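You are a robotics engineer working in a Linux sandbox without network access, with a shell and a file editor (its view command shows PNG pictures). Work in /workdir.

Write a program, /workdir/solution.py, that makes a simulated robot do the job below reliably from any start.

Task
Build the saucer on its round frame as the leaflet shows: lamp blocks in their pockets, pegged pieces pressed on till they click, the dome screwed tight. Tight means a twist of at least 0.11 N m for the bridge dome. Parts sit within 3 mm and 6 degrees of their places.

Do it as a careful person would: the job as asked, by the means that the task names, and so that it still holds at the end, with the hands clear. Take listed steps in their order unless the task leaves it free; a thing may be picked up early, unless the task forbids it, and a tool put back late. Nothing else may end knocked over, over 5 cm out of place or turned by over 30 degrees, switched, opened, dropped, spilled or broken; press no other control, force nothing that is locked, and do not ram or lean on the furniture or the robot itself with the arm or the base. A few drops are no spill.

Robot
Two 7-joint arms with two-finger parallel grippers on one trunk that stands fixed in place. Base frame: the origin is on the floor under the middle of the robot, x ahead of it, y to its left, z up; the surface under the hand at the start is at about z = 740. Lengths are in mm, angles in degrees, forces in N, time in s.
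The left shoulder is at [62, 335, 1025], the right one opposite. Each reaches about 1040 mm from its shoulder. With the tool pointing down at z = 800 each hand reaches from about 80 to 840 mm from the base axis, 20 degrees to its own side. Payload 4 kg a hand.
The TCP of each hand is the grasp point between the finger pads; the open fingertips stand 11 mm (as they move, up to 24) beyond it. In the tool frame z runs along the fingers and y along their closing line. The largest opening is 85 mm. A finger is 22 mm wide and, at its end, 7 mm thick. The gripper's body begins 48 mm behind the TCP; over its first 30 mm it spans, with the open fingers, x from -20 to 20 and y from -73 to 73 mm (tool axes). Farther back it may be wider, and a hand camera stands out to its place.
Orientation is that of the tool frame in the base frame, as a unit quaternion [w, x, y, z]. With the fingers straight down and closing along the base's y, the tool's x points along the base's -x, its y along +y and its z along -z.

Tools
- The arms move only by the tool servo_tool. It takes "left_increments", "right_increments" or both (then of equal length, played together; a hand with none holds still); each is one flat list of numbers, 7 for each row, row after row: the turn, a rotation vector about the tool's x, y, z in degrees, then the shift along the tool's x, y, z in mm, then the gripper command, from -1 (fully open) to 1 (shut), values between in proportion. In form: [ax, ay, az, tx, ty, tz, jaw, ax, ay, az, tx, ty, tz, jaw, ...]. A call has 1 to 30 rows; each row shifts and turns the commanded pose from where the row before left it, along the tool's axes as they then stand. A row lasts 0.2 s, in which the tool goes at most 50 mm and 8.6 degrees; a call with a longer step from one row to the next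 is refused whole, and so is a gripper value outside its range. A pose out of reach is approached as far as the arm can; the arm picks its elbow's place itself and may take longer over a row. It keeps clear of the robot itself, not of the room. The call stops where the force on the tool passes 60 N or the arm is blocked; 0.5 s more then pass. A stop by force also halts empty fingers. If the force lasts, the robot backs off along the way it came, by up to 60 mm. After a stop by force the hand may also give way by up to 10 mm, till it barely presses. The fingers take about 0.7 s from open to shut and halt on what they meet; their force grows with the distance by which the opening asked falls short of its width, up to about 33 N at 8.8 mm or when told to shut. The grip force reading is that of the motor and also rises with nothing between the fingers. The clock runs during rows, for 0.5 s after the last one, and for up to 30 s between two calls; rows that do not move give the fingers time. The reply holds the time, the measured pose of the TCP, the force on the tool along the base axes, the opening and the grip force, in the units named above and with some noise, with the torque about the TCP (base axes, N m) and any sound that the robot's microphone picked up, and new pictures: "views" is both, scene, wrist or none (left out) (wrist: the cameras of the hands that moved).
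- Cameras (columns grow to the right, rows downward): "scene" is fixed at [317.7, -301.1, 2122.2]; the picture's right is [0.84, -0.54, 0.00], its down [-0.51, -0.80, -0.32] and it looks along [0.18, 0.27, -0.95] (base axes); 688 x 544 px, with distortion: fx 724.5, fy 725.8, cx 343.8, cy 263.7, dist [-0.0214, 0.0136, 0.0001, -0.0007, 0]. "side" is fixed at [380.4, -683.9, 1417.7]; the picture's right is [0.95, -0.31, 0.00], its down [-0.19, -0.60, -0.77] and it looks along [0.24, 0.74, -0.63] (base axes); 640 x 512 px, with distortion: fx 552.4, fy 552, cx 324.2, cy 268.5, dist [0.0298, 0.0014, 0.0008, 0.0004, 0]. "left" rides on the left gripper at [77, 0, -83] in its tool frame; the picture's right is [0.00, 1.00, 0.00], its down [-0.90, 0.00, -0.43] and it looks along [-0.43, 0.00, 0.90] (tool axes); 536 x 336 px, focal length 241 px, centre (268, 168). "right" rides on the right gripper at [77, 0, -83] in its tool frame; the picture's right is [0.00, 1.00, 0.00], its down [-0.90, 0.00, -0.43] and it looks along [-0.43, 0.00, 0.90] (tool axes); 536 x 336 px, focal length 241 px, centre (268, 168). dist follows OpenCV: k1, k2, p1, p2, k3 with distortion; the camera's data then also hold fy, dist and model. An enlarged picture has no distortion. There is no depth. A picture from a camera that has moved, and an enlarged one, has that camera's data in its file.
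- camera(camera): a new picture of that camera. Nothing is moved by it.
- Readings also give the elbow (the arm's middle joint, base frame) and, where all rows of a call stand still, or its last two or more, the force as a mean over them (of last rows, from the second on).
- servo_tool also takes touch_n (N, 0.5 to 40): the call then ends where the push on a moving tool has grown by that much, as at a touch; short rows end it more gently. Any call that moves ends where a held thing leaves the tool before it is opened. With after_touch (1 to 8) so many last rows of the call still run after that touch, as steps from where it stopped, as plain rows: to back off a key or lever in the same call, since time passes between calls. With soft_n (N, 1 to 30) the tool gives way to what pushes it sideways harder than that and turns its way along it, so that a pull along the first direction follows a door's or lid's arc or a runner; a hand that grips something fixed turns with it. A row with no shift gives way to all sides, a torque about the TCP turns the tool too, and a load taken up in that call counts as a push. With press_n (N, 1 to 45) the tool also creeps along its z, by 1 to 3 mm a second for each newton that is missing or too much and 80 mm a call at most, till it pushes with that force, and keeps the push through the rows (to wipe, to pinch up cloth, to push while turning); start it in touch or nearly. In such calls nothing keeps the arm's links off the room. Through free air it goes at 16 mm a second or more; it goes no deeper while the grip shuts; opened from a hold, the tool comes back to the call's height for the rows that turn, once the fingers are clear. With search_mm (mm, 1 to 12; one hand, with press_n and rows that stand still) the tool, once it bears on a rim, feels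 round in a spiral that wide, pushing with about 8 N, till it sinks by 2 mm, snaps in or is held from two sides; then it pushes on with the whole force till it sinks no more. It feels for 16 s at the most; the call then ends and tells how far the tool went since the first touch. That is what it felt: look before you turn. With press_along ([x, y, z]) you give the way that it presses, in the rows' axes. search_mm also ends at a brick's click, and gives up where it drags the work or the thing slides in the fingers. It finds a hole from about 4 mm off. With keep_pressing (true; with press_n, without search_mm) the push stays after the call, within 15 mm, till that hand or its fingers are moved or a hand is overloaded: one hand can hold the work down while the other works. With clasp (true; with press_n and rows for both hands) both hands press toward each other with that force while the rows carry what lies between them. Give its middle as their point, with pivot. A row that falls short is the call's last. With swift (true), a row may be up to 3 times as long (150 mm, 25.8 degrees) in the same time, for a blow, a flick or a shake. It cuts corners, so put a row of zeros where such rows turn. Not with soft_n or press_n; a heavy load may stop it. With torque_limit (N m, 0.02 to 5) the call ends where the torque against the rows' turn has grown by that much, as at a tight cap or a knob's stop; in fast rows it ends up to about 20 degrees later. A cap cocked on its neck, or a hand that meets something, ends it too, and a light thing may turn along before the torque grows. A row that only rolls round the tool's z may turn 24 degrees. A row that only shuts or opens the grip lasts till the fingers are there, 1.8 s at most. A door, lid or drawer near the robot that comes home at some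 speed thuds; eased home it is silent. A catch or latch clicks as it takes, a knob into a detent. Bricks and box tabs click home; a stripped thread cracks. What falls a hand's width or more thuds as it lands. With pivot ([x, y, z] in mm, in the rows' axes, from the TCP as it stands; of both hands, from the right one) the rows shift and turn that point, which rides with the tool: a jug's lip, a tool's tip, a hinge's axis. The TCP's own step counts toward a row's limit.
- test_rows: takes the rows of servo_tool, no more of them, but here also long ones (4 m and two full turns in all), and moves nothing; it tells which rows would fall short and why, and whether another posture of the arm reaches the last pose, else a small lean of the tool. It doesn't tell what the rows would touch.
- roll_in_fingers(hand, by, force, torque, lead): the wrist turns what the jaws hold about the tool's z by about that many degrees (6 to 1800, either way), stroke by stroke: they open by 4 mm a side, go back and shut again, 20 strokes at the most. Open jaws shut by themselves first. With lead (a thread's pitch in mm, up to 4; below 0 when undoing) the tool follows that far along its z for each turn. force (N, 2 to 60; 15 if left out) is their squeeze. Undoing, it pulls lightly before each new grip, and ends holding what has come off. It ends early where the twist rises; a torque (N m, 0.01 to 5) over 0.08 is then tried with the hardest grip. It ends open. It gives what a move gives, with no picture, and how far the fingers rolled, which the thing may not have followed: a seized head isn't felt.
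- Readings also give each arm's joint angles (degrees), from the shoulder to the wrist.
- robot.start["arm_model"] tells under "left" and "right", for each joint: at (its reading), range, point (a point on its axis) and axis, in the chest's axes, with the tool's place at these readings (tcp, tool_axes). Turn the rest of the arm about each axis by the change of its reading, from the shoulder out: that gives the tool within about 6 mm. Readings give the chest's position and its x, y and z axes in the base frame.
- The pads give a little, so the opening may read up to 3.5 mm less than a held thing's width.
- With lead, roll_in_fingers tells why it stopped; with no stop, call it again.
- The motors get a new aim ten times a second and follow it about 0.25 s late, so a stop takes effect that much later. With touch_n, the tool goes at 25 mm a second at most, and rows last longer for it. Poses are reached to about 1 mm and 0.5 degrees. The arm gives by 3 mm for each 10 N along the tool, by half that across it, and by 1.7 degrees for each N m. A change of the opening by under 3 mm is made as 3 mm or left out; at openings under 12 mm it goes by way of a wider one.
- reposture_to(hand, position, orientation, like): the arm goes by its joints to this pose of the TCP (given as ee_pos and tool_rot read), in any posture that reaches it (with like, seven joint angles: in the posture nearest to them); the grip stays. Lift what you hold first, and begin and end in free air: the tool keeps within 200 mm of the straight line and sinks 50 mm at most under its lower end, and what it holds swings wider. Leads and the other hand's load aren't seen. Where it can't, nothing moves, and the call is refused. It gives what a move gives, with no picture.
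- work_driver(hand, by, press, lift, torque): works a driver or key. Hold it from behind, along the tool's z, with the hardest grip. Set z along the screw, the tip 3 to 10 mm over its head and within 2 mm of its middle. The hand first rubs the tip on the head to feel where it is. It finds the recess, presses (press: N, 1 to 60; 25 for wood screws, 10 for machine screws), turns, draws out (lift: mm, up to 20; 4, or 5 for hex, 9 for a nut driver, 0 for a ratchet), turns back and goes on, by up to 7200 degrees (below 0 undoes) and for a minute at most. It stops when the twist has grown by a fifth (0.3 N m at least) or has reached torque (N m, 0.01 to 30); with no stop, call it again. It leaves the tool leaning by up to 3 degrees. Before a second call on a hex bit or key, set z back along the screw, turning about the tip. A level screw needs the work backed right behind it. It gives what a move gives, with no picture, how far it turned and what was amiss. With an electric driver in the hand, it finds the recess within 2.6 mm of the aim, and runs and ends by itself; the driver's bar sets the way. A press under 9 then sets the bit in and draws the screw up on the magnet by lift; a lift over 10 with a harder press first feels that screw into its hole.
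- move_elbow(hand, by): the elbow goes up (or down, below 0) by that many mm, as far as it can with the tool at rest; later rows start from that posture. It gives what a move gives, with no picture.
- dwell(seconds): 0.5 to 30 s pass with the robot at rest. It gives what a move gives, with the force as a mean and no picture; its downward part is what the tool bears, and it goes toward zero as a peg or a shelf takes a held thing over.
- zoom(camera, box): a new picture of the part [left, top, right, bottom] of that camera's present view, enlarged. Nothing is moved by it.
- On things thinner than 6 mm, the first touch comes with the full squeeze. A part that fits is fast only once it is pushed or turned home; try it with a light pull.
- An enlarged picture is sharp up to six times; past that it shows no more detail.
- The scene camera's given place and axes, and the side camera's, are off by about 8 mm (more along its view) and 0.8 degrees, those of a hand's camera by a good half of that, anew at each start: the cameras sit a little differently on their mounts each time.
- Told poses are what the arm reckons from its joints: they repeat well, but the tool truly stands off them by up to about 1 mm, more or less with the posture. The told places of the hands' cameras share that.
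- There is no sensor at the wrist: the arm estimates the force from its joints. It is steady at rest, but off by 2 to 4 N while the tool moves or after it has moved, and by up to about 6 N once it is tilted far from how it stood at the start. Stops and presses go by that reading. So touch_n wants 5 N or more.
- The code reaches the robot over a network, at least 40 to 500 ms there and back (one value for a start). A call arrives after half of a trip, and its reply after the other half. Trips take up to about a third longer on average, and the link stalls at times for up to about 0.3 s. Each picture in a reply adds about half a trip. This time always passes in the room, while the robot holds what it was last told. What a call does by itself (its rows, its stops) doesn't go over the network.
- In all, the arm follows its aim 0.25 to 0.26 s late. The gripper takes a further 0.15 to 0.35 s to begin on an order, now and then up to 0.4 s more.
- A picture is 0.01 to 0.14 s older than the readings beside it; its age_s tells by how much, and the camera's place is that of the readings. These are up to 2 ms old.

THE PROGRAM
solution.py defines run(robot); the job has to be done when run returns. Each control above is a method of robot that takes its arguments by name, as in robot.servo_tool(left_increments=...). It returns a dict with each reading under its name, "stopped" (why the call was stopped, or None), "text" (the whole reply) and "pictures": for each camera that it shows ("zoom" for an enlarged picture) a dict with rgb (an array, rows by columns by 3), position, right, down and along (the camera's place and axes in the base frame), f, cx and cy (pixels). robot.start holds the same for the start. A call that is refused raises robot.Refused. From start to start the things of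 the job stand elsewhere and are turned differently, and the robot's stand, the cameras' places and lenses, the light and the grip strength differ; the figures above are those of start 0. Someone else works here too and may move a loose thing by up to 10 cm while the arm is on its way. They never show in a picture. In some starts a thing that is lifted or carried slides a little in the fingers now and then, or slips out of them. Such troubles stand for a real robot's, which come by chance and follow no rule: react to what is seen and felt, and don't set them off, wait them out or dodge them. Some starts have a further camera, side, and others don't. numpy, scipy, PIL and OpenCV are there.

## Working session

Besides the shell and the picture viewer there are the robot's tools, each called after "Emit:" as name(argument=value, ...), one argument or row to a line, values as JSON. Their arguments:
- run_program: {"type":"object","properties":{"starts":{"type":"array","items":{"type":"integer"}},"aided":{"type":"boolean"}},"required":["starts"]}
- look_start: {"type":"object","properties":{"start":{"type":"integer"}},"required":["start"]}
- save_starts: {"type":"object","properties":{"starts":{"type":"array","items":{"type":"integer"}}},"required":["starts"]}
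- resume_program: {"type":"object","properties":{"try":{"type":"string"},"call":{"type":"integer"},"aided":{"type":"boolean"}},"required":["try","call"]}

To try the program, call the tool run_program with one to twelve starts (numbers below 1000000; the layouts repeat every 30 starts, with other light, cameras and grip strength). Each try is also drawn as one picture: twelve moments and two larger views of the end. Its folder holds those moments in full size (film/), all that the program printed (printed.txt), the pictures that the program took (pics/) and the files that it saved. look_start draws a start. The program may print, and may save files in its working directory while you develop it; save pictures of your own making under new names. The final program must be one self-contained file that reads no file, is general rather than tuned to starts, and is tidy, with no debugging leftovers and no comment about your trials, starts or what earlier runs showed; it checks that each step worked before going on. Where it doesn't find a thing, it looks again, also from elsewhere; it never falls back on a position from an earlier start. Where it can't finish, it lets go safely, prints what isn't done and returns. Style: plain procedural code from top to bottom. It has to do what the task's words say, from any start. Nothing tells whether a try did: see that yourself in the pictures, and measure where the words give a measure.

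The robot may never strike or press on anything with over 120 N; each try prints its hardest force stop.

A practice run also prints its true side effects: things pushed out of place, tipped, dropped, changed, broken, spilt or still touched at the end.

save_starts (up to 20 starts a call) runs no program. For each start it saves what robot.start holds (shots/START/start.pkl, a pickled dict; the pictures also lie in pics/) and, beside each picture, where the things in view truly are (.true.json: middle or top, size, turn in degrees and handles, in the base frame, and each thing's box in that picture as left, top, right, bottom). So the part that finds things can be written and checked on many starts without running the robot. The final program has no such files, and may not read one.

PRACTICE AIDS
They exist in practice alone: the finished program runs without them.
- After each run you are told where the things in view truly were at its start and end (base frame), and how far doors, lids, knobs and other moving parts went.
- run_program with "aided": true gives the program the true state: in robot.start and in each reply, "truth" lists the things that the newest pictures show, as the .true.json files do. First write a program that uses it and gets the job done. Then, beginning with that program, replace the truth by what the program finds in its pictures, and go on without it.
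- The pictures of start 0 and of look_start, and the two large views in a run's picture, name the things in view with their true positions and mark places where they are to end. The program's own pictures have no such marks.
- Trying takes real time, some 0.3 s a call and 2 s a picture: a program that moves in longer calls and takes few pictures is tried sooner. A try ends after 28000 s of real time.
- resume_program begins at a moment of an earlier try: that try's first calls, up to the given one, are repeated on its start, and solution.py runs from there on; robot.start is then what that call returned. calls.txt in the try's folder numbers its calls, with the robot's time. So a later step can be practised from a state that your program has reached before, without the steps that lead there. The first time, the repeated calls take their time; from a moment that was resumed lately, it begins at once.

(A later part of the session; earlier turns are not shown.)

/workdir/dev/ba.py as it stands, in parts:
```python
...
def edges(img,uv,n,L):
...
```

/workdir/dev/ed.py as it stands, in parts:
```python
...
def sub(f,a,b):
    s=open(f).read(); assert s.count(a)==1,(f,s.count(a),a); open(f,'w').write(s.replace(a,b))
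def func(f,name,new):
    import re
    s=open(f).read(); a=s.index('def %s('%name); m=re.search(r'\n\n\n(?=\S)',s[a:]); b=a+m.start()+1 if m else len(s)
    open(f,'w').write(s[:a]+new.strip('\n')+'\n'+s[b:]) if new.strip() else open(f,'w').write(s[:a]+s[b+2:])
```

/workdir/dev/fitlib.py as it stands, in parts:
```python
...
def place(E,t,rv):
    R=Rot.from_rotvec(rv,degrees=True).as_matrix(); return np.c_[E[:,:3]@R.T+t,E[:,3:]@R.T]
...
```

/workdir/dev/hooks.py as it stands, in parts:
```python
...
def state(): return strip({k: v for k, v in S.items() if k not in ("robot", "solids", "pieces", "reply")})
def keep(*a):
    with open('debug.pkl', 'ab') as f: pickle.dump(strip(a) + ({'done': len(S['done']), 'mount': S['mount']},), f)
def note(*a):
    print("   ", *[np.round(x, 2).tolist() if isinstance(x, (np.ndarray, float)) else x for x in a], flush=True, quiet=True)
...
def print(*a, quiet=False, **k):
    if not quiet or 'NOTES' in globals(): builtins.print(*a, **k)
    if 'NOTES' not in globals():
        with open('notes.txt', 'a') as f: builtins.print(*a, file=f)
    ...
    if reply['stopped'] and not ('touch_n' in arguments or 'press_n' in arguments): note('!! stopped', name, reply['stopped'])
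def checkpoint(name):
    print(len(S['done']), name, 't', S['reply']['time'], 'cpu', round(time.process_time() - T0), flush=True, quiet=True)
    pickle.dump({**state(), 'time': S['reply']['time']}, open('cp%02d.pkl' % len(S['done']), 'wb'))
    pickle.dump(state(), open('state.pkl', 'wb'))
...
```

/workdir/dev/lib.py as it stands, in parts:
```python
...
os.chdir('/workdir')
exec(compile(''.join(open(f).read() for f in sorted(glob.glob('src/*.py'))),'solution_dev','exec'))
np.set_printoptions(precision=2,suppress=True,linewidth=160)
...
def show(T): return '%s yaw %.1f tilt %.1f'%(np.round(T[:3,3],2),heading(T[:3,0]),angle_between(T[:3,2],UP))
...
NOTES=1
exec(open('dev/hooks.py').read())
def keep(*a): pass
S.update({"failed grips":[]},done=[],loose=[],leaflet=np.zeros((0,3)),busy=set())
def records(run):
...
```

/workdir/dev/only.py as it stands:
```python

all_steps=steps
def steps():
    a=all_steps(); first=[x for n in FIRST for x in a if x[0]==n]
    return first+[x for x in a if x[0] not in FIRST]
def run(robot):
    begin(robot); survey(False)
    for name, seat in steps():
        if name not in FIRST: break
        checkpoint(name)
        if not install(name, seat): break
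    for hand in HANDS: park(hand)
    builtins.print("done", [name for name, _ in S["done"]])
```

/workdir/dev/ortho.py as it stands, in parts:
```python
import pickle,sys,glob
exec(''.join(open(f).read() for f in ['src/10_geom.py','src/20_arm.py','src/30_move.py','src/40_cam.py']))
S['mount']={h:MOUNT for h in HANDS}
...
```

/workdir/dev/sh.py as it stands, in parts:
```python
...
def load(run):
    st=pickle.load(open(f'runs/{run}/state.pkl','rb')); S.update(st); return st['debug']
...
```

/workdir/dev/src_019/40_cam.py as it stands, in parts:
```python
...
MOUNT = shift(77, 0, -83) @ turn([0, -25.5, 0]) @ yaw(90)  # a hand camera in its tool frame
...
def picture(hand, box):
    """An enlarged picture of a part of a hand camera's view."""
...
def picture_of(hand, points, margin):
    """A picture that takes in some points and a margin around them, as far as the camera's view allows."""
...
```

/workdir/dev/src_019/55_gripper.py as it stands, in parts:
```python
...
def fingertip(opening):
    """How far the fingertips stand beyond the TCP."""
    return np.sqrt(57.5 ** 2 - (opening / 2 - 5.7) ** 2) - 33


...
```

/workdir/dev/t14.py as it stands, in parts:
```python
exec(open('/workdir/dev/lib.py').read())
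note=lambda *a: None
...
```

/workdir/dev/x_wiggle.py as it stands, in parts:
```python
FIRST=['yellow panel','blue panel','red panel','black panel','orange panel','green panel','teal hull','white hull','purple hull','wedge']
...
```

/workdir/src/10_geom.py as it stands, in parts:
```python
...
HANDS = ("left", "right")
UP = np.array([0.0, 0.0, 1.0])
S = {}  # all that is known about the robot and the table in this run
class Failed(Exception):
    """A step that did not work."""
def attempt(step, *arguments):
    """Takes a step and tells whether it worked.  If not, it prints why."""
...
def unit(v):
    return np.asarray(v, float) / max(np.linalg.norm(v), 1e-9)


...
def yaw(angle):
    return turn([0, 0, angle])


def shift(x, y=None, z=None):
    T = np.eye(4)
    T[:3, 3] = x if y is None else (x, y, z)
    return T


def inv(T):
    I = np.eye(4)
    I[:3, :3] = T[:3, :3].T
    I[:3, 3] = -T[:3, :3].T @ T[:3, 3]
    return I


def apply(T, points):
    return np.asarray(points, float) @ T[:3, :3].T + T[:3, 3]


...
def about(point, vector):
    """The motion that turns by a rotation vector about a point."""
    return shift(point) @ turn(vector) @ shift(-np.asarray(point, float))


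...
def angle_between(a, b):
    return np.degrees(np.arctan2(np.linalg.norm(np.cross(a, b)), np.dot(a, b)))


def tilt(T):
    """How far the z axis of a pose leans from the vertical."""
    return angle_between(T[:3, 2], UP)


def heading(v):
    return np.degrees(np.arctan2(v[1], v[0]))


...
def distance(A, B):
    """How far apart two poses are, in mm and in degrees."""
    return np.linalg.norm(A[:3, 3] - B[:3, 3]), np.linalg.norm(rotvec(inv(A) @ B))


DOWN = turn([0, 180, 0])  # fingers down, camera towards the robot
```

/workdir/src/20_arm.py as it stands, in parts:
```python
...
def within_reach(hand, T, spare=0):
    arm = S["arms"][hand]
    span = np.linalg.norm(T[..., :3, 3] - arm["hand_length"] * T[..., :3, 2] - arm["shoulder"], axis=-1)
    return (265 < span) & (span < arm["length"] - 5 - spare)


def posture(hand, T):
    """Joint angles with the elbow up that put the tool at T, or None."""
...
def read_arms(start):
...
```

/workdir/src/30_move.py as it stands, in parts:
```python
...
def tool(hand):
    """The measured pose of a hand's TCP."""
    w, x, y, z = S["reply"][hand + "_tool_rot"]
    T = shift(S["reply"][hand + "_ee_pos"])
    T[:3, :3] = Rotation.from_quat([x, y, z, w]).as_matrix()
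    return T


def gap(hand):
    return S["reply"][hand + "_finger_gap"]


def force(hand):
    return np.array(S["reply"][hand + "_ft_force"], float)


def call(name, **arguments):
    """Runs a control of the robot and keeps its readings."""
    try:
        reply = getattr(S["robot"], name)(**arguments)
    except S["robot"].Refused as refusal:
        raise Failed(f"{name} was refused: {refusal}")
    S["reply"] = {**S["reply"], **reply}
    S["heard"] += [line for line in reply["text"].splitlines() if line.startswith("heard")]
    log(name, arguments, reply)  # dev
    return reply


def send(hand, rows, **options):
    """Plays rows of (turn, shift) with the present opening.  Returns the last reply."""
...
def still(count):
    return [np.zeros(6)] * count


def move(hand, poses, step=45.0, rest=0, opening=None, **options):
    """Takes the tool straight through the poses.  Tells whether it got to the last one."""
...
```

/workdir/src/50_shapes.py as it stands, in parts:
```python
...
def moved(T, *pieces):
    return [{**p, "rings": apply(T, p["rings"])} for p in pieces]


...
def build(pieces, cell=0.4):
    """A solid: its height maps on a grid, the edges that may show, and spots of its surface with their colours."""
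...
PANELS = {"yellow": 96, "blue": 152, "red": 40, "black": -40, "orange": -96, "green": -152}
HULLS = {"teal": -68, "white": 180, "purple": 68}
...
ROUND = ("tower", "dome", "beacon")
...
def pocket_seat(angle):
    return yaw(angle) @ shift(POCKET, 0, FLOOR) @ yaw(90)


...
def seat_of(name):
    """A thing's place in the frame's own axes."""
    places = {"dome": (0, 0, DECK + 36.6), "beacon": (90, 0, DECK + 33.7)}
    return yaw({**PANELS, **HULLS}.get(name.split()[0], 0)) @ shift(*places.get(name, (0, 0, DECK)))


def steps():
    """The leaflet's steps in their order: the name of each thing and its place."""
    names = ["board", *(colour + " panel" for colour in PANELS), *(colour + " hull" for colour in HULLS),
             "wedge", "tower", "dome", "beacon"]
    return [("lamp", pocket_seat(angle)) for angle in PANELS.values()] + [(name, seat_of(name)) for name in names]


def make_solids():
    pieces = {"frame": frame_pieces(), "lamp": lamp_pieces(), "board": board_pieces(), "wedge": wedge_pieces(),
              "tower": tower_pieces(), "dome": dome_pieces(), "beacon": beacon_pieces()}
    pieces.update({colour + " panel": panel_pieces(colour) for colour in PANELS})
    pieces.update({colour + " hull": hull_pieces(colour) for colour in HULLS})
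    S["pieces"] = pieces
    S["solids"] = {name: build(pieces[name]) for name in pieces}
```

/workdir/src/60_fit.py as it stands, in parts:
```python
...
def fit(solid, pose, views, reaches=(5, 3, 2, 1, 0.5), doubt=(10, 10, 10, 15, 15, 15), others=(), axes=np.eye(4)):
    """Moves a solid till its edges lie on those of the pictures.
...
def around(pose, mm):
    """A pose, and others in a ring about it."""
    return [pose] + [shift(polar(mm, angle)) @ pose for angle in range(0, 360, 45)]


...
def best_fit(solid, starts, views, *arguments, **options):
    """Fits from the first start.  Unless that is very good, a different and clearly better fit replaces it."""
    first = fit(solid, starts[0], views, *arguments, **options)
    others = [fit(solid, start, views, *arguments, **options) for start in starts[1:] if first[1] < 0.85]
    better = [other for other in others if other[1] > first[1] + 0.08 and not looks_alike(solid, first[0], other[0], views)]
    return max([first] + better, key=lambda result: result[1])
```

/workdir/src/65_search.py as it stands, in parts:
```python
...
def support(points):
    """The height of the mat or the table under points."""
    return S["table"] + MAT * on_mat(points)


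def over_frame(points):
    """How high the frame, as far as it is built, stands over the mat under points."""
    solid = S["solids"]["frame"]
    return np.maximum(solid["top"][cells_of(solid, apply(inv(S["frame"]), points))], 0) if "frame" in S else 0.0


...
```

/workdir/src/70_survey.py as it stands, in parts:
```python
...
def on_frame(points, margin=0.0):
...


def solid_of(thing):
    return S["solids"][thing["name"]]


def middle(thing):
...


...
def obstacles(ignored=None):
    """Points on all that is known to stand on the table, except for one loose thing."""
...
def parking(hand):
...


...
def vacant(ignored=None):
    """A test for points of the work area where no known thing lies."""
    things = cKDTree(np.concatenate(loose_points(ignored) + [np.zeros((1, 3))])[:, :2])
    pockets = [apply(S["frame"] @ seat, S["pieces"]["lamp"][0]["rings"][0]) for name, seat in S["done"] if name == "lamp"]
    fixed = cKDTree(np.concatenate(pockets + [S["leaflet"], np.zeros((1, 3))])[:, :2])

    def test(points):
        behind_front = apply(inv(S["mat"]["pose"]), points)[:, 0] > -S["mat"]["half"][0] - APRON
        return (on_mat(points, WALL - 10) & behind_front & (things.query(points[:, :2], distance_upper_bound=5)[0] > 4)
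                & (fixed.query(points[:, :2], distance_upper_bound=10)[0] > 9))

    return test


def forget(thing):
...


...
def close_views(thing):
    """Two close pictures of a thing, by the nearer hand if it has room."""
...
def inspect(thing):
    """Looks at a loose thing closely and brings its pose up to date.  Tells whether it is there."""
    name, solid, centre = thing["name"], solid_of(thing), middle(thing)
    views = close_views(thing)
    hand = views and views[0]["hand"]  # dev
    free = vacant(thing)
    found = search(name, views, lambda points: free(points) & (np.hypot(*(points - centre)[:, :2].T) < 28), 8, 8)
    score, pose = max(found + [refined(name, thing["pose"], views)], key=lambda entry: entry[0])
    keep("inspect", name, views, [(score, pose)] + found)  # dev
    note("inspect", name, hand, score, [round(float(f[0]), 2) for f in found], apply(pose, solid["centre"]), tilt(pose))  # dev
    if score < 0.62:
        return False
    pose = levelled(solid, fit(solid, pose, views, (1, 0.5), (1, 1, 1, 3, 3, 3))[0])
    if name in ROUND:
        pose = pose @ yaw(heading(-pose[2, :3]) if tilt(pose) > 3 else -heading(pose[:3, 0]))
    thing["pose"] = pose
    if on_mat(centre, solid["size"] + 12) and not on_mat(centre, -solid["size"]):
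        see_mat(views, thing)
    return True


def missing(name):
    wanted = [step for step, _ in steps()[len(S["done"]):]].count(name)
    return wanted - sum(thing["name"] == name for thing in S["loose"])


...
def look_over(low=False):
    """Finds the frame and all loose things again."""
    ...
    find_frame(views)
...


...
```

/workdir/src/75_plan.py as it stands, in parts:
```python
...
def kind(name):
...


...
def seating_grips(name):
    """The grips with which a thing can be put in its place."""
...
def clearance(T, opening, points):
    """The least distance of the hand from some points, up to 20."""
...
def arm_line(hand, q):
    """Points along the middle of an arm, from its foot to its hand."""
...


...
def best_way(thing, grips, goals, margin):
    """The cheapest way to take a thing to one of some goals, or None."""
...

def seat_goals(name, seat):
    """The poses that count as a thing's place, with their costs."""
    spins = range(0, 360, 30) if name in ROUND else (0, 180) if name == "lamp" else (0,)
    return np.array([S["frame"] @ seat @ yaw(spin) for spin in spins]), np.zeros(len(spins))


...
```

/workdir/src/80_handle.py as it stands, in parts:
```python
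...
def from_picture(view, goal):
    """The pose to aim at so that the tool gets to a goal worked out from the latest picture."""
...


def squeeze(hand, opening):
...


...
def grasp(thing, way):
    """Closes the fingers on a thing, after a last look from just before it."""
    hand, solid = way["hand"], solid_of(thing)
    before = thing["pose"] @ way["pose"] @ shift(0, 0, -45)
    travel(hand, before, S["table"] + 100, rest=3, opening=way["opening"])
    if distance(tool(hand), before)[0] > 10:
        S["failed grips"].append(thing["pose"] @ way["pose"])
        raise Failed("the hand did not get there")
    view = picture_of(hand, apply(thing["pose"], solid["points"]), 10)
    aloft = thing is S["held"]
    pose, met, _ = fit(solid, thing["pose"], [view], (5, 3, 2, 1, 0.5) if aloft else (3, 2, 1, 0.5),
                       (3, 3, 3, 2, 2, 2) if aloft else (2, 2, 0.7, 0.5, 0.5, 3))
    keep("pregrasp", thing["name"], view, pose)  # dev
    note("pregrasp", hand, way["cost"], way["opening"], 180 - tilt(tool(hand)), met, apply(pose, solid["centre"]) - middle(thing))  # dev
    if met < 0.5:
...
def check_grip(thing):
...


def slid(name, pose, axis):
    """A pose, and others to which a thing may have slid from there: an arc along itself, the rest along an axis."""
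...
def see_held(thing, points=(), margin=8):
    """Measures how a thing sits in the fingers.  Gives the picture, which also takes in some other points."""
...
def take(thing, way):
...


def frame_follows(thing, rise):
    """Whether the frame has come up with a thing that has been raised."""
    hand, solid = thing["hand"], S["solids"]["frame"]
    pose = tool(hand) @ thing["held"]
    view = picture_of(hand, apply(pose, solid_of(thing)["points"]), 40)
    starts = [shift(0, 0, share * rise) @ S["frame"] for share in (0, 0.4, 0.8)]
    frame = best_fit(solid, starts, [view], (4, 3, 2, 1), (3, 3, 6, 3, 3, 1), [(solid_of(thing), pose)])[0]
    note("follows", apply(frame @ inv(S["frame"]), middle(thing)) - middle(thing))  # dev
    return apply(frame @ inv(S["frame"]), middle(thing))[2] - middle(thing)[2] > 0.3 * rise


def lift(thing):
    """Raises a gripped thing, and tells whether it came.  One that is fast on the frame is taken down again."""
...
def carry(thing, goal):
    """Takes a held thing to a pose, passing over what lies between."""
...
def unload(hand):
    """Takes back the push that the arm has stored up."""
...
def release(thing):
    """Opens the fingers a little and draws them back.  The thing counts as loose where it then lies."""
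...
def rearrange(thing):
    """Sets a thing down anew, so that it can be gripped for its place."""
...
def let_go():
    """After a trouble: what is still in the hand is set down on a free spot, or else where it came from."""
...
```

```bash
cd /workdir && sed -n 375,440p runs/021_start18/notes.txt | cut -c1-200; ls runs/021_start18 runs/021_start18/film; cat dev/presses.py
```

```text
    lowered None [-0.11, -0.13, 1.34] [-1.1, 0.0, 3.9] 15.03 0.0
    inspect white hull left 0.92 [0.92, 0.92, 0.54, 0.54] [430.06, 153.16, 764.14] 0.89
    sits 200.06 -7.23 0.25
    pregrasp left 0.0 61.2 0.36 0.94 [-0.16, 0.35, -0.16]
    down None [0.06, -1.11, -0.3] [0.4, -0.4, 1.1]
    gap 45.2 45.2 [0.3, -0.5, 0.9]
    held 45.2 0.92 [0.11, 0.16, 0.61] [-0.66, -0.29, 0.1]
    held 45.2 0.84 [-0.02, -0.02, 0.01] [0.04, 0.21, -0.09]
    frame 0.8 [-0.16, 0.65, 0.11] -0.33
    align 0.79 30.94 0.37
    held 45.2 0.8 [-0.06, -0.03, -0.01] [0.12, -0.03, 0.07]
    frame 0.79 [0.03, 0.04, 0.03] -0.33
    align 0.1 18.14 0.11
    touch True [0.3, -0.35, 5.94] [0.4, -0.1, 1.5] [] 1221.4
    press ['the left tool went since the first touch: [0.2, 0.0, -0.1]'] [-3.7, -0.7, 8.1] 45.2 1239.0
    end [0.7, -0.75, 5.54]
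    follows [0.26, 0.05, 0.24]
    held 45.2 0.86 [-0.02, 0.03, 0.07] [-0.12, -0.08, 0.01]
    held 45.2 0.78 [-0.15, -0.01, 0.19] [0.1, -0.03, 0.17]
    frame 0.81 [-0.04, 0.27, 0.07] -0.26
    align 3.04 16.33 0.53
    held 45.2 0.8 [0.1, -0.03, -0.15] [0.13, 0.04, -0.03]
    frame 0.81 [-0.15, -0.2, 0.08] -0.27
    align 0.36 17.56 0.18
    touch True [0.26, -0.44, 5.67] [-0.9, -0.2, 1.4] [] 1257.3
    press ['the left tool went since the first touch: [0.4, 0.0, -2.0]'] [-4.3, 8.4, 8.8] 45.2 1274.8
    end [0.46, -0.94, 3.37]
    follows [0.36, -0.67, 0.34]
    held 45.2 0.86 [0.13, 0.04, -0.04] [-0.21, 0.11, -0.23]
    held 45.2 0.86 [-0.03, 0.01, -0.08] [-0.0, -0.07, -0.03]
    frame 0.8 [0.72, -0.42, -0.11] -0.22
    align 2.8 27.22 1.25
    held 45.6 0.71 [-1.41, -0.32, -0.02] [-0.82, -8.83, 0.73]
    frame 0.8 [-0.15, -0.15, -0.01] -0.22
    align 0.59 19.53 8.78
    held 45.6 0.63 [0.01, -0.16, -0.64] [-0.21, -2.08, 0.6]
    frame 0.81 [-0.03, -0.01, -0.13] -0.21
white hull: it has slid too far in the fingers
    lowered stopped in row 4 (left hand): the force on the tool changed by as much as was asked; the commanded pose now lies on the row's line, as far along as the tool got [-0.67, 0.7, 3.72] [0.0, -1
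    inspect white hull left 0.92 [0.92, 0.92, 0.54, 0.54] [427.6, 152.77, 764.16] 0.68
    sits 200.34 -7.31 88.84
    pregrasp left 0.0 61.2 0.49 0.95 [0.06, -0.19, 0.18]
    down None [-0.45, -0.18, -0.07] [0.3, 0.3, -0.1]
    gap 45.2 45.2 [0.5, 0.5, 0.2]
    held 45.2 0.88 [-0.28, 0.07, 0.75] [-0.2, -0.48, -0.36]
    held 45.2 0.83 [-0.11, 0.01, 0.05] [-0.14, 0.07, -0.14]
    frame 0.81 [0.0, -0.16, 0.13] -0.19
    align 0.97 29.12 0.39
    held 45.2 0.8 [-0.04, -0.05, 0.07] [0.15, 0.06, 0.15]
    frame 0.8 [0.19, 0.04, -0.06] -0.23
    align 0.49 18.03 0.2
    touch True [-0.13, -0.64, 5.93] [-0.2, -0.3, 1.7] [] 1334.9
    press ['the left tool went since the first touch: [0.0, 0.3, -5.1]', 'heard: snap'] [0.9, -0.3, 1.1] 45.2 1341.2
    end [-0.13, -0.14, 0.13]
    frame 0.79 [-0.25, -0.12, 0.06] -0.25
    placed 0.88
    sits 0.26 0.36 0.75
15 purple hull t 1347.4 cpu 97
    inspect purple hull right 0.93 [0.93, 0.93, 0.45, 0.44] [613.37, -235.56, 762.94] 0.51
    mat 0.89 [0.71, -0.0, -0.05]
    sits 246.84 -8.66 65.43
    pregrasp right 0.0 61.2 0.36 0.92 [0.17, -0.29, 0.09]
    down None [-2.05, 0.03, 0.68] [0.9, 1.0, -0.5]
    gap 45.2 45.2 [0.8, 0.5, -0.4]
    held 45.2 0.91 [0.14, -0.07, -0.1] [-0.27, -0.07, 0.08]
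    held 45.2 0.85 [-0.07, 0.07, 0.04] [-0.3, 0.04, -0.11]
runs/021_start18:
calls.txt
cp00.pkl
cp01.pkl
cp02.pkl
cp03.pkl
cp04.pkl
cp05.pkl
cp06.pkl
cp07.pkl
cp08.pkl
cp09.pkl
cp10.pkl
cp11.pkl
cp12.pkl
cp13.pkl
cp14.pkl
cp15.pkl
cp16.pkl
cp17.pkl
cp18.pkl
cp19.pkl
debug.pkl
elbows.txt
film
film.png
notes.txt
pics
printed.txt
solution.py
state.pkl

runs/021_start18/film:
00_0s.png
01_62s.png
02_103s.png
03_194s.png
04_301s.png
05_417s.png
06_639s.png
07_852s.png
08_1053s.png
09_1306s.png
10_1526s.png
11_1830s.png
import sys,glob,re,collections
stat=collections.defaultdict(list)
for pat in sys.argv[1:]:
  for f in sorted(glob.glob(f'/workdir/runs/{pat}*/printed.txt')+glob.glob(f'/workdir/runs/{pat}*/notes.txt')):
    name=None; al=None; hand=None
    for l in open(f):
        m=re.match(r'\d+ (.*) t \d',l)
        if m: name=m.group(1)
        l=l.strip()
        if l.startswith('align'): al=l
        if l.startswith('touch'): t=l
        if l.startswith('press') and name and name not in ('lamp','tower','dome'):
            stat[name].append(('snap' in l,f.split('/')[-2],al,t[:70],re.sub(r"the | tool went since the first touch",'',l)[:90]))
for n,v in stat.items():
    print(n,sum(x[0] for x in v),len(v))
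    for x in v:
        if not x[0]: print('    ',*x[1:])
```

```bash
cd /workdir && awk '$0 ~ /10[6-9][0-9]\.[0-9]/' runs/021_start18/calls.txt | cut -c1-220 | head -30; head -5 runs/021_start18/calls.txt; awk '$1>1066 && $1<1100' runs/021_start18/elbows.txt | cut -c1-100
```

```text
449 1061.8 s servo_tool
450 1062.2 s zoom
451 1064.5 s servo_tool
452 1065.0 s zoom
453 1068.2 s servo_tool
454 1085.7 s servo_tool
455 1087.3 s servo_tool
456 1089.9 s servo_tool
457 1090.4 s zoom
458 1092.5 s servo_tool
459 1093.0 s zoom
460 1095.5 s servo_tool
461 1095.9 s zoom
462 1099.1 s servo_tool
463 1099.6 s zoom
1 2.5 s move_elbow
2 9.1 s servo_tool
3 15.9 s servo_tool
4 17.2 s servo_tool
5 17.5 s zoom
1068.2 servo_tool [69.9, 336.0, 1445.0] [311.0, -177.9, 1327.0] [-5.9, 1.2, 8.9, 116.7, -0.5, 62.1, 
1085.7 servo_tool [69.9, 336.0, 1445.0] [313.0, -184.0, 1327.9] [-5.9, 1.2, 8.9, 116.7, -0.5, 62.1, 
1087.3 servo_tool [69.9, 336.0, 1445.0] [311.2, -184.1, 1329.0] [-5.9, 1.2, 8.9, 116.7, -0.5, 62.1, 
1089.9 servo_tool [69.9, 336.0, 1445.0] [305.0, -186.0, 1334.9] [-5.9, 1.2, 8.9, 116.7, -0.5, 62.1, 
1092.5 servo_tool [69.9, 336.0, 1445.0] [294.9, -187.1, 1343.1] [-5.9, 1.2, 8.9, 116.7, -0.5, 62.1, 
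1095.5 servo_tool [69.9, 336.0, 1445.0] [305.1, -183.8, 1334.0] [-5.9, 1.2, 8.9, 116.7, -0.5, 62.1, 
1099.1 servo_tool [69.0, 336.0, 1444.9] [299.0, -164.0, 1328.1] [-5.9, 1.2, 8.9, 116.7, -0.5, 62.1, 
```

```bash
cd /workdir && ls runs/021_start18/pics | wc -l; ls runs/021_start18/pics | sed -n '150,175p'; grep -c zoom runs/021_start18/calls.txt; awk '$4=="zoom"{n++; if ($1>=450 && $1<=470) print n,$0}' runs/021_start18/calls.txt
```

```text
474
219_zoom.png
222_zoom.json
222_zoom.png
225_zoom.json
225_zoom.png
231_zoom.json
231_zoom.png
235_zoom.json
235_zoom.png
237_zoom.json
237_zoom.png
243_zoom.json
243_zoom.png
247_zoom.json
247_zoom.png
249_zoom.json
249_zoom.png
254_zoom.json
254_zoom.png
259_zoom.json
259_zoom.png
265_zoom.json
265_zoom.png
267_zoom.json
267_zoom.png
272_zoom.json
233
154 450 1062.2 s zoom
155 452 1065.0 s zoom
156 457 1090.4 s zoom
157 459 1093.0 s zoom
158 461 1095.9 s zoom
159 463 1099.6 s zoom
160 465 1103.1 s zoom
161 467 1105.5 s zoom
```

```bash
cd /workdir && ls runs/021_start18/pics | grep -E '^4[4-6]' | tr '\n' ' '; python3 -c "
import cv2,numpy as np
ims=[cv2.imread(f'runs/021_start18/pics/{n}_zoom.png') for n in (452,457,459,463)]
print([i.shape for i in ims])
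cv2.imwrite('v/a.png',cv2.resize(np.vstack([np.hstack(ims[:2]),np.hstack(ims[2:])]),None,fx=1.4,fy=1.4,interpolation=cv2.INTER_CUBIC))"
```

```text
440_zoom.json 440_zoom.png 442_zoom.json 442_zoom.png 444_zoom.json 444_zoom.png 446_zoom.json 446_zoom.png 451_zoom.json 451_zoom.png 454_zoom.json 454_zoom.png 456_zoom.json 456_zoom.png 462_zoom.json 462_zoom.png 466_zoom.json 466_zoom.png 468_zoom.json 468_zoom.png [ WARN:0@0.023] global loadsave.cpp:275 findDecoder imread_('runs/021_start18/pics/452_zoom.png'): can't open/read file: check file path/integrity
[ WARN:0@0.023] global loadsave.cpp:275 findDecoder imread_('runs/021_start18/pics/457_zoom.png'): can't open/read file: check file path/integrity
[ WARN:0@0.023] global loadsave.cpp:275 findDecoder imread_('runs/021_start18/pics/459_zoom.png'): can't open/read file: check file path/integrity
[ WARN:0@0.023] global loadsave.cpp:275 findDecoder imread_('runs/021_start18/pics/463_zoom.png'): can't open/read file: check file path/integrity
Traceback (most recent call last):
  File "<string>", line 4, in <module>
    print([i.shape for i in ims])
           ^^^^^^^
AttributeError: 'NoneType' object has no attribute 'shape'
```

View /workdir/v/a.png

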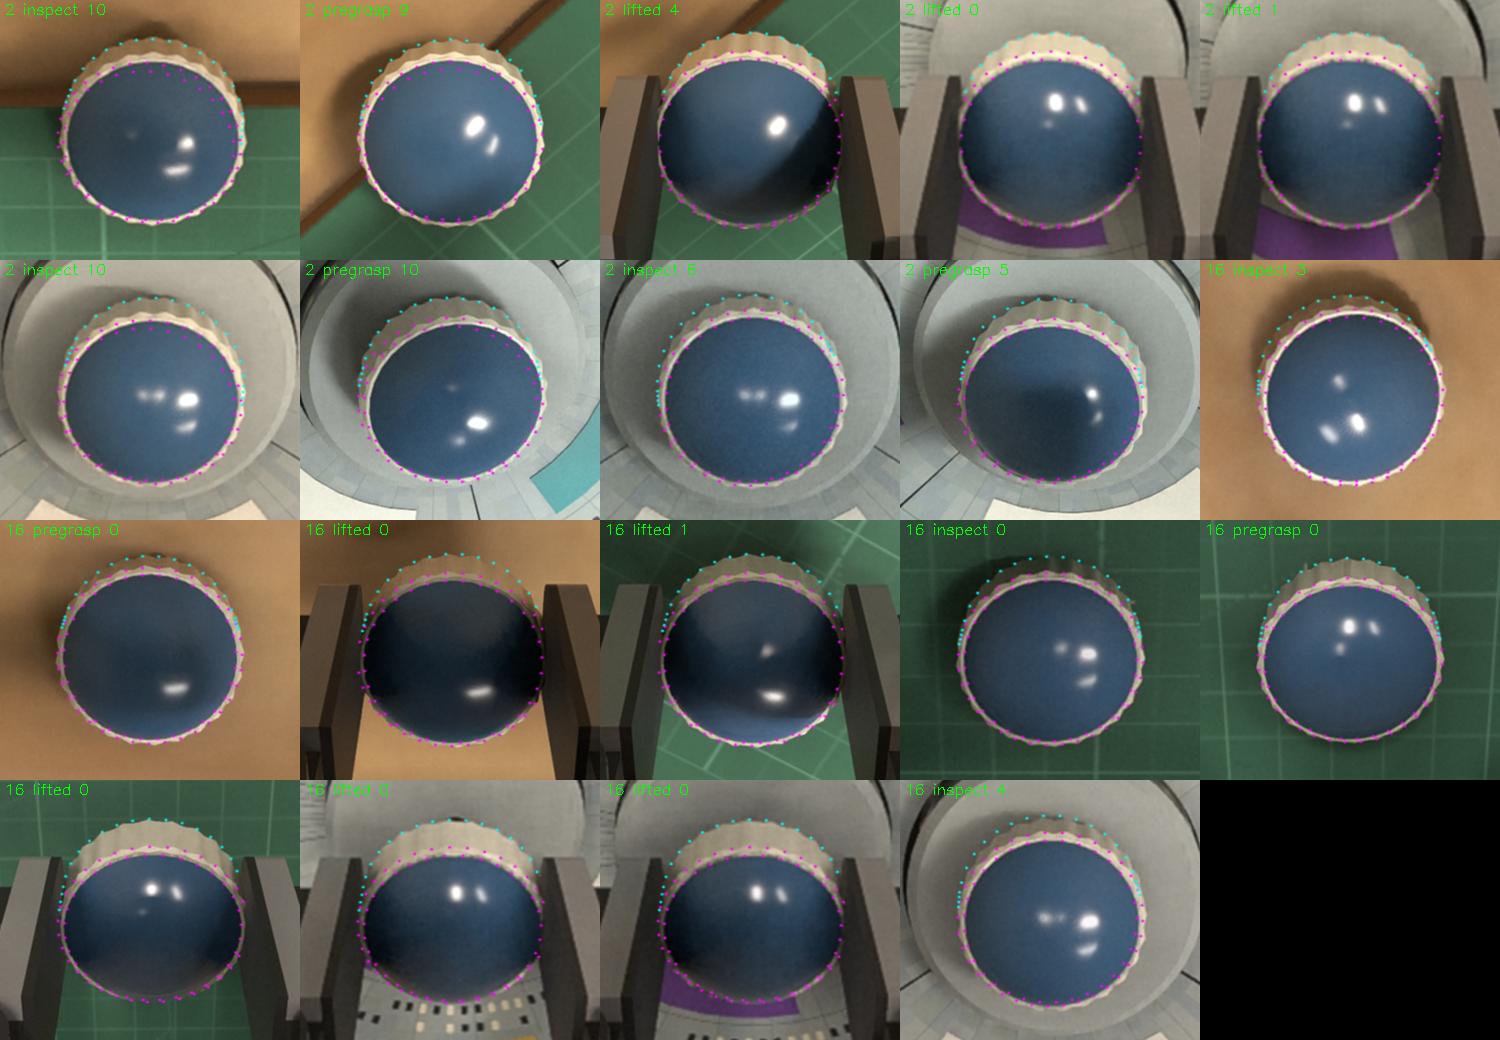

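```bash
cd /workdir && python3 -c "
import cv2,numpy as np,glob
F=sorted(glob.glob('runs/021_start18/pics/*_zoom.png'),key=lambda f:int(f.split('/')[-1].split('_')[0]))
ims=[cv2.imread(F[n-1]) for n in (155,156,157,159)]
cv2.imwrite('v/a.png',cv2.resize(np.vstack([np.hstack(ims[:2]),np.hstack(ims[2:])]),None,fx=1.4,fy=1.4,interpolation=cv2.INTER_CUBIC))"
```

```text
(no output)
```

View /workdir/v/a.png

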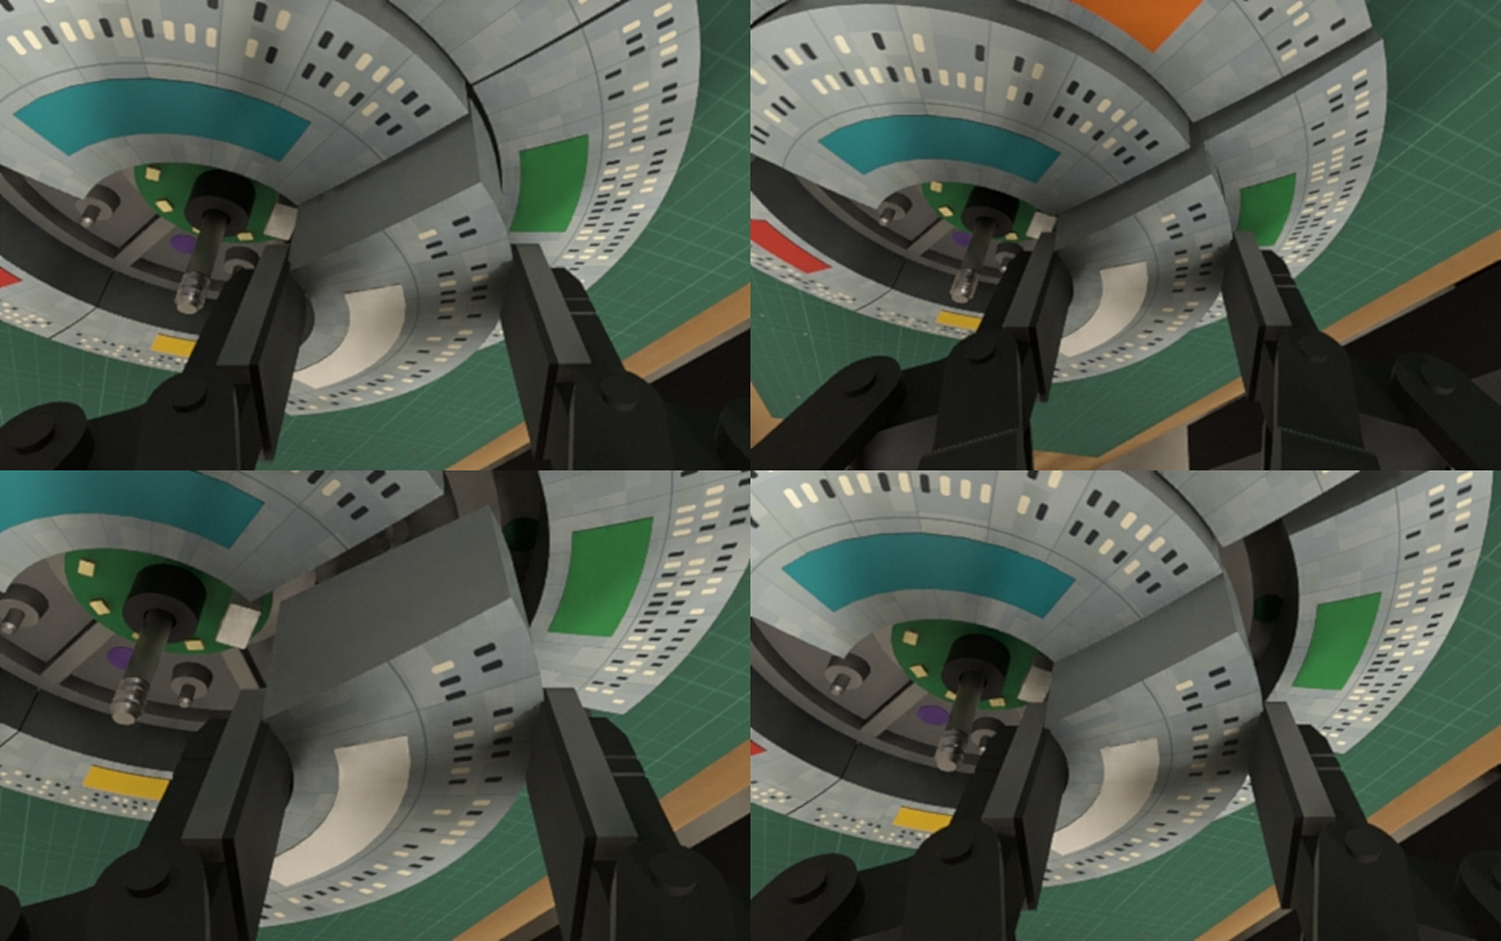

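```bash
cd /workdir && cp -r src dev/src_023 && cat > src/85_build.py <<'E'


# ---------------------------------------------------------------- putting things in their places

# how high over its place a thing is lined up
RISE = {"lamp": 8, "board": 49, "panel": 10, "hull": 18, "wedge": 32, "tower": 49, "dome": 12, "beacon": 12}
PEGGED = ("board", "panel", "hull", "wedge", "beacon")
TWIST = 0.22  # N m, twice what counts as tight, since the arm only estimates it


def nearest_seat(step, pose):
    """A thing's place, turned to suit its pose as far as its shape leaves that free."""
    name, seat = step["name"], S["frame"] @ step["seat"]
    spin = heading((inv(seat) @ pose)[:3, 0])
    return seat @ yaw(spin if name in ROUND else 180 * (abs(spin) > 90 and name == "lamp"))


def off_seat(step, pose):
    """How far a thing's middle lies beside its place and above it, and by how much it is turned."""
    target, centre = nearest_seat(step, pose), solid_of(step)["centre"]
    miss = apply(pose, centre) - apply(target, centre)
    return np.hypot(*miss[:2]), miss[2], distance(pose, target)[1]


def see_frame(views, thing, pose):
    """Brings the frame's pose up to date from pictures in which a thing hides a part of it."""
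    solid, hiding = S["solids"]["frame"], [(solid_of(thing), pose)]
    frame, met, _ = fit(solid, S["frame"], views, (3, 2, 1, 0.5), (2, 2, 0.7, 0.1, 0.1, 0.5), hiding)
    if met < 0.7:
        frame, met, _ = best_fit(solid, around(frame, 6), views, (5, 3, 2, 1, 0.5), (5, 5, 0.7, 0.1, 0.1, 3), hiding)
    keep("align", thing["name"], views, pose, frame)  # dev
    note("frame", met, frame[:3, 3] - S["frame"][:3, 3], heading(frame[:3, 0]))  # dev
    if met < 0.6:
        S["doubt"] = True
        raise Failed("the frame is no longer where it was")
    S["frame"] = shift(frame[:3, 3]) @ yaw(heading(frame[:3, 0]))


def align(thing, step):
    """Lines a held thing up over its place, seeing both in one picture.  Gives the pose to aim at for the place."""
    name, hand, solid = thing["name"], thing["hand"], solid_of(thing)
    rise, drop = RISE[kind(name)], 0 if kind(name) in PEGGED else 1.5
    for _ in range(4):
        view = see_held(thing, apply(S["frame"] @ step["seat"], solid["points"]), 35 if solid["size"] < 30 else 15)
        pose = view["tool"] @ thing["held"]
        see_frame([view], thing, pose)
        T = nearest_seat(step, pose) @ inv(thing["held"])
        room = clearance(shift(0, 0, drop) @ T, gap(hand), obstacles())
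        note("room", room, within_reach(hand, T), 180 - tilt(T))  # dev
        if room < 0.2 or not within_reach(hand, T) or name == "dome" and tilt(T) < 177:
            raise Failed("it does not lie right in the fingers")
        beside, above, turned = off_seat(step, pose)
        note("align", beside, above, turned)  # dev
        goal = from_picture(view, T)
        if beside < 1 and abs(above - rise) < 2 and turned < 1.5:
            break
        move(hand, [shift(0, 0, rise) @ goal], step=8, rest=3)
    return goal


def push(hand, newtons, rows=12, **options):
    send(hand, still(rows), press_n=newtons, press_along=(-tool(hand)[2, :3]).tolist(), **options)
    note("press", newtons, [l for l in S["reply"]["text"].splitlines() if "went" in l or "heard" in l], force(hand), gap(hand), S["reply"]["time"])  # dev
    unload(hand)


def clicked():
    return any("snap" in sound or "click" in sound for sound in S["heard"])


def feel_in(hand, newtons, height):
    """Pushes down and feels round for the hole, till a click, till the tool is at a height or till it sinks no more."""
    before = np.inf
    while not clicked() and height < tool(hand)[2, 3] < before - 2:
        before = tool(hand)[2, 3]
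        push(hand, newtons, rows=5, search_mm=3)


def roll(thing, degrees, torque):
    """Turns the dome by a few strokes and tells what stopped them, if anything.

    The open fingers, which tend to climb, first go back to just over the tower.
    """
    hand = thing["hand"]
    if gap(hand) > thing["width"] + 4:
        height = (S["frame"] @ seat_of("dome"))[2, 3] + 3 + fingertip(thing["width"])
        move(hand, [shift(*thing["pose"][:2, 3], height) @ yaw(heading(tool(hand)[:3, 1]) - 90) @ DOWN], step=5, rest=1)
    reply = call("roll_in_fingers", hand=hand, by=degrees, force=20, torque=torque, lead=float(np.sign(degrees)))
    S["aim"][hand], S["opening"][hand] = tool(hand), gap(hand)
    note("roll", [l for l in reply["text"].splitlines() if not l.startswith(("left", "right", "chest"))], tool(hand)[:3, 3] - (S["frame"] @ seat_of("dome"))[:3, 3] - fingertip(32) * UP, gap(hand))  # dev
    if gap(hand) < thing["width"] - 4:
        squeeze(hand, thing["width"] + 16)
    return reply["stopped"] or ""


def screw(thing):
    """Screws the dome down till the twist is there twice in a row.  The fingers end open."""
    stops = 0
    for _ in range(12):
        stops = stops + 1 if "twist" in roll(thing, 320, TWIST) else 0
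        if stops == 2:
            return
    release(thing)
    raise Failed("it did not get tight")


def unscrew(thing):
    for _ in range(6):
        if roll(thing, -320, 3 * TWIST):
            break
    squeeze(thing["hand"], 0)


def insert(thing, step):
    """Lowers a held thing into its place.  A pegged one is pressed till it clicks, the dome is screwed on."""
    name, hand = thing["name"], thing["hand"]
    pegged, slack = kind(name) in PEGGED, 6.5 if name == "dome" else 2.5
    for _ in range(3):
        goal = align(thing, step)
        low = shift(tool(hand)[:3, 3] - S["aim"][hand][:3, 3]) @ goal
        S["heard"].clear()
        move(hand, [shift(0, 0, -1.5) @ goal], step=2, rest=2, touch_n=6)
        note("touch", S["reply"]["stopped"] is not None, tool(hand)[:3, 3] - low[:3, 3], force(hand), S["heard"], S["reply"]["time"])  # dev
        check_grip(thing)
        feel_in(hand, 20 if pegged else 10, low[2, 3] + (-2 if pegged else slack))
        if pegged and not clicked() and distance(tool(hand), low)[0] < 3.5:
            push(hand, 30)
        note("end", tool(hand)[:3, 3] - low[:3, 3])  # dev
        thing["pose"] = tool(hand) @ thing["held"]
        if clicked() if pegged else distance(tool(hand), low)[0] < slack + 0.5:
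            return screw(thing) if name == "dome" else None
        if not lift(thing):
            return drive_home(thing)
        if S["popped"]:
            raise Failed("something has come off the frame")
        move(hand, [shift(0, 0, RISE[kind(name)]) @ goal], step=8, rest=3)
    raise Failed("it would not go home")


def drive_home(thing):
    """Finishes a gripped thing that already holds on the frame."""
    if thing["name"] == "dome":
        screw(thing)
    else:
        push(thing["hand"], 30)


def sits(step, pose):
    beside, above, turned = off_seat(step, pose)
    note("sits", beside, above, turned)  # dev
    return beside < 2 and abs(above) < 2.2 and turned < 4


def seated(thing, step, views, sure):
    """Whether some pictures show a thing in its place, with at least a given share of its edges."""
    target = nearest_seat(step, thing["pose"])
    starts = slid(thing["name"], target, target[:3, 0]) + [thing["pose"], shift(0, 0, 5) @ target]
    pose, met, _ = best_fit(solid_of(thing), starts, views, (3, 2, 1, 0.5), (3, 3, 3, 5, 5, 5),
                            [(S["solids"]["frame"], S["frame"])])
    see_frame(views, thing, pose)
    note("placed", met, len(views))  # dev
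    return sits(step, pose) and met > sure


def check_seat(thing, step):
    """Looks whether a thing that has been let go sits in its place, and from two more sides if in doubt."""
    hand, solid = thing["hand"], solid_of(thing)
    squeeze(hand, 85)
    view = picture_of(hand, apply(S["frame"] @ step["seat"], solid["points"]), 35 if solid["size"] < 30 else 20)
    if not seated(thing, step, [view], 0.85) and not seated(thing, step, close_views(thing), 0.6):
        raise Failed("it does not sit right")


def locate(name):
    """The loose thing of a name that is best to begin with, freshly looked at."""
    for again in range(3):
        if again or S["doubt"]:
            look_over(low=again > 1)
            S["doubt"] = False
        things = [thing for thing in S["loose"] if thing["name"] == name]
        if things:
            thing = min(things, key=lambda t: 100 * t["troubles"] + tilt(t["pose"]) + 200 * ~on_frame(middle(t)))
            if inspect(thing):
                return thing
    raise Failed("it was not found")


def advance(thing, step):
    """Brings a thing into its place, or at least into a better lie.  Tells whether it is in place."""
    name = thing["name"]
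    if sits(step, thing["pose"]) and (step["fast"] or name in ("lamp", "tower")):
        return True
    way = best_way(thing, seating_grips(name), seat_goals(step), 0.7)
    if not way:
        rearrange(thing)
        return False
    take(thing, way)
    threaded = name == "dome" and on_post(middle(thing))
    if threaded and step["fast"]:
        unscrew(thing)
        threaded = False
    step["fast"] = False
    if not threaded and lift(thing):
        carry(thing, shift(0, 0, RISE[kind(name)] + 12) @ way["goal"])
        insert(thing, step)
    else:
        drive_home(thing)
    step["fast"] = True
    release(thing)
    check_seat(thing, step)
    return True


def mark(step, done):
    """Notes whether a step is done, and makes the frame's solid anew with all that sits on it."""
    step["done"], S["failed grips"] = done, []
    parts = [part for step in S["steps"] if step["done"] for part in moved(step["seat"], *S["pieces"][step["name"]])]
    S["solids"]["frame"] = build(S["pieces"]["frame"] + parts)


def install(step):
    """One try at a step of the leaflet."""
    thing = None
    step["chances"] -= 1
    try:
        thing = locate(step["name"])
        if advance(thing, step):
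            forget(thing)
            mark(step, True)
    except Failed as trouble:
        print(f"{step['name']}: {trouble}")
        let_go()
        if thing:
            thing["troubles"] += 1
            S["doubt"] |= thing["troubles"] % 3 == 0
        else:
            step["chances"] -= 4


def review():
    """Looks at the pegged pieces that show.  One that has come off is to be done again."""
    S["popped"] = False
    covered = all(step["name"] != "tower" for step in steps_left())
    for step in S["steps"]:
        if step["done"] and kind(step["name"]) in PEGGED and not (covered and step["name"] == "board"):
            thing = {"name": step["name"], "pose": S["frame"] @ step["seat"]}
            mark(step, False)
            mark(step, seated(thing, step, close_views(thing), 0.6))


def begin(robot):
    S.clear()
    S.update(robot=robot, reply=dict(robot.start), table=740.0, leaflet=np.zeros((0, 3)), steps=steps(), loose=[],
             heard=[], held=None, doubt=False, popped=False, busy=set(HANDS), opening=dict.fromkeys(HANDS, 85),
             mount=dict.fromkeys(HANDS, MOUNT), aim={}, parked={}, **{"failed grips": []})
    read_arms(robot.start)
    for hand in HANDS:
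        S["aim"][hand], S["parked"][hand] = tool(hand), arm_line(hand, posture(hand, parking(hand)))
    make_solids()


def run(robot):
    begin(robot)
    if attempt(survey, False) or attempt(survey, True):
        while steps_left() and steps_left()[0]["chances"] > 0:
            checkpoint(steps_left()[0])  # dev
            install(steps_left()[0])
            if S["popped"]:
                attempt(review)
        finale()  # dev
    for hand in sorted(S["busy"]):
        attempt(park, hand)
    left = [step["name"] for step in steps_left()]
    print("Not done: " + ", ".join(left) if left else "The saucer is built.")
E
cat > /tmp/e.py <<'E'
exec(open('/workdir/dev/ed.py').read())
import re,glob
func('src/50_shapes.py','steps','''
def steps():
    """The leaflet's steps in their order."""
    names = ["board", *(colour + " panel" for colour in PANELS), *(colour + " hull" for colour in HULLS),
             "wedge", "tower", "dome", "beacon"]
    places = [("lamp", pocket_seat(angle)) for angle in PANELS.values()] + [(name, seat_of(name)) for name in names]
    return [{"name": name, "seat": seat, "done": False, "fast": False, "chances": 16} for name, seat in places]


def steps_left():
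    return [step for step in S["steps"] if not step["done"]]
''')
sub('src/70_survey.py','''    pockets = [apply(S["frame"] @ seat, S["pieces"]["lamp"][0]["rings"][0]) for name, seat in S["done"] if name == "lamp"]
''','''    pockets = [apply(S["frame"] @ step["seat"], S["pieces"]["lamp"][0]["rings"][0])
               for step in S["steps"] if step["name"] == "lamp" and step["done"]]
''')
func('src/70_survey.py','missing','''
def missing(name):
    return sum(step["name"] == name for step in steps_left()) - sum(thing["name"] == name for thing in S["loose"])
''')
sub('src/70_survey.py','''def solid_of(thing):''','''def on_post(point):
    return on_frame(point, 7 - 118)


def solid_of(thing):''')
func('src/75_plan.py','seat_goals','''
def seat_goals(step):
    """The poses that count as a thing's place, with their costs."""
    spins = range(0, 360, 30) if step["name"] in ROUND else (0, 180) if step["name"] == "lamp" else (0,)
    return np.array([S["frame"] @ step["seat"] @ yaw(spin) for spin in spins]), np.zeros(len(spins))
''')
func('src/65_search.py','levelled','''
def levelled(solid, pose, most):
    """A pose set exactly level, where the thing leans only so many degrees and its middle is carried."""
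    axis = max((sign * pose[:3, i] for i in range(3) for sign in (1, -1)), key=lambda axis: axis[2])
    points = apply(pose, [solid["centre"], *solid["points"]])
    heights = support(points) + over_frame(points)
    if angle_between(axis, UP) > most or heights[0] < heights.max() and not on_post(points[0]):
        return pose
    return about(points[0], unit(np.cross(axis, UP)) * angle_between(axis, UP)) @ pose
''')
sub('src/70_survey.py','''pose = levelled(solid, fit(solid, pose, views, (1, 0.5), (1, 1, 1, 3, 3, 3))[0])''','''pose = levelled(solid, fit(solid, pose, views, (1, 0.5), (1, 1, 1, 3, 3, 3))[0], 15 if name == "dome" else 5)''')
sub('src/80_handle.py','[2] - middle(thing)[2] > 0.3 * rise','[2] - middle(thing)[2] > 1.5')
sub('src/30_move.py','''    S["heard"] += [line for line in reply["text"].splitlines() if line.startswith("heard")]
''','''    sounds = [line for line in reply["text"].splitlines() if line.startswith("heard")]
    S["heard"] += sounds
    S["popped"] |= any("pop" in sound for sound in sounds)
''')
for f in glob.glob('src/*.py')+['dev/lib.py']:
    s=open(f).read(); s=s.replace('**{"failed grips": []}','bad_grips=[]').replace('S["failed grips"]','S["bad_grips"]').replace('{"failed grips":[]},done=[]','bad_grips=[],steps=steps()'); open(f,'w').write(s)
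s=open('dev/hooks.py').read()
s=s.replace("len(S['done'])","ndone()")
a=s.index('def checkpoint')
s=s[:a]+'''def ndone(): return sum(x['done'] for x in S['steps'])
LAST=[None]
def checkpoint(step):
    if step is LAST[0]: return
    LAST[0]=step
    print(ndone(), step['name'], 't', S['reply']['time'], 'cpu', round(time.process_time() - T0), flush=True, quiet=True)
    pickle.dump({**state(), 'time': S['reply']['time']}, open('cp%02d.pkl' % ndone(), 'wb'))
    pickle.dump(state(), open('state.pkl', 'wb'))
def restore(path):
    S.update(pickle.load(open(path, 'rb'))); make_solids()
    if 'done' in S:
        S['steps']=steps()
        for x in S['steps'][:len(S.pop('done'))]: x['done']=True
    mark(S['steps'][0], S['steps'][0]['done'])
def finale(): pass
'''
open('dev/hooks.py','w').write(s)
open('dev/only.py','w').write('''
all_steps=steps
def steps():
    a=all_steps(); first=[x for n in FIRST for x in a if x['name']==n]
    rest=[x for x in a if x['name'] not in FIRST]
    for x in rest: x['chances']=0
    return first+rest
''')
E
python3 /tmp/e.py && grep -n '"done"\]\|S\["fast"\]\|failed grips' src/*.py | grep -v 'step\["done"\]'; python3 -m pyflakes --version; ./mk.sh
```

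```text
2298 solution.py
python3.13: No module named pyflakes
```

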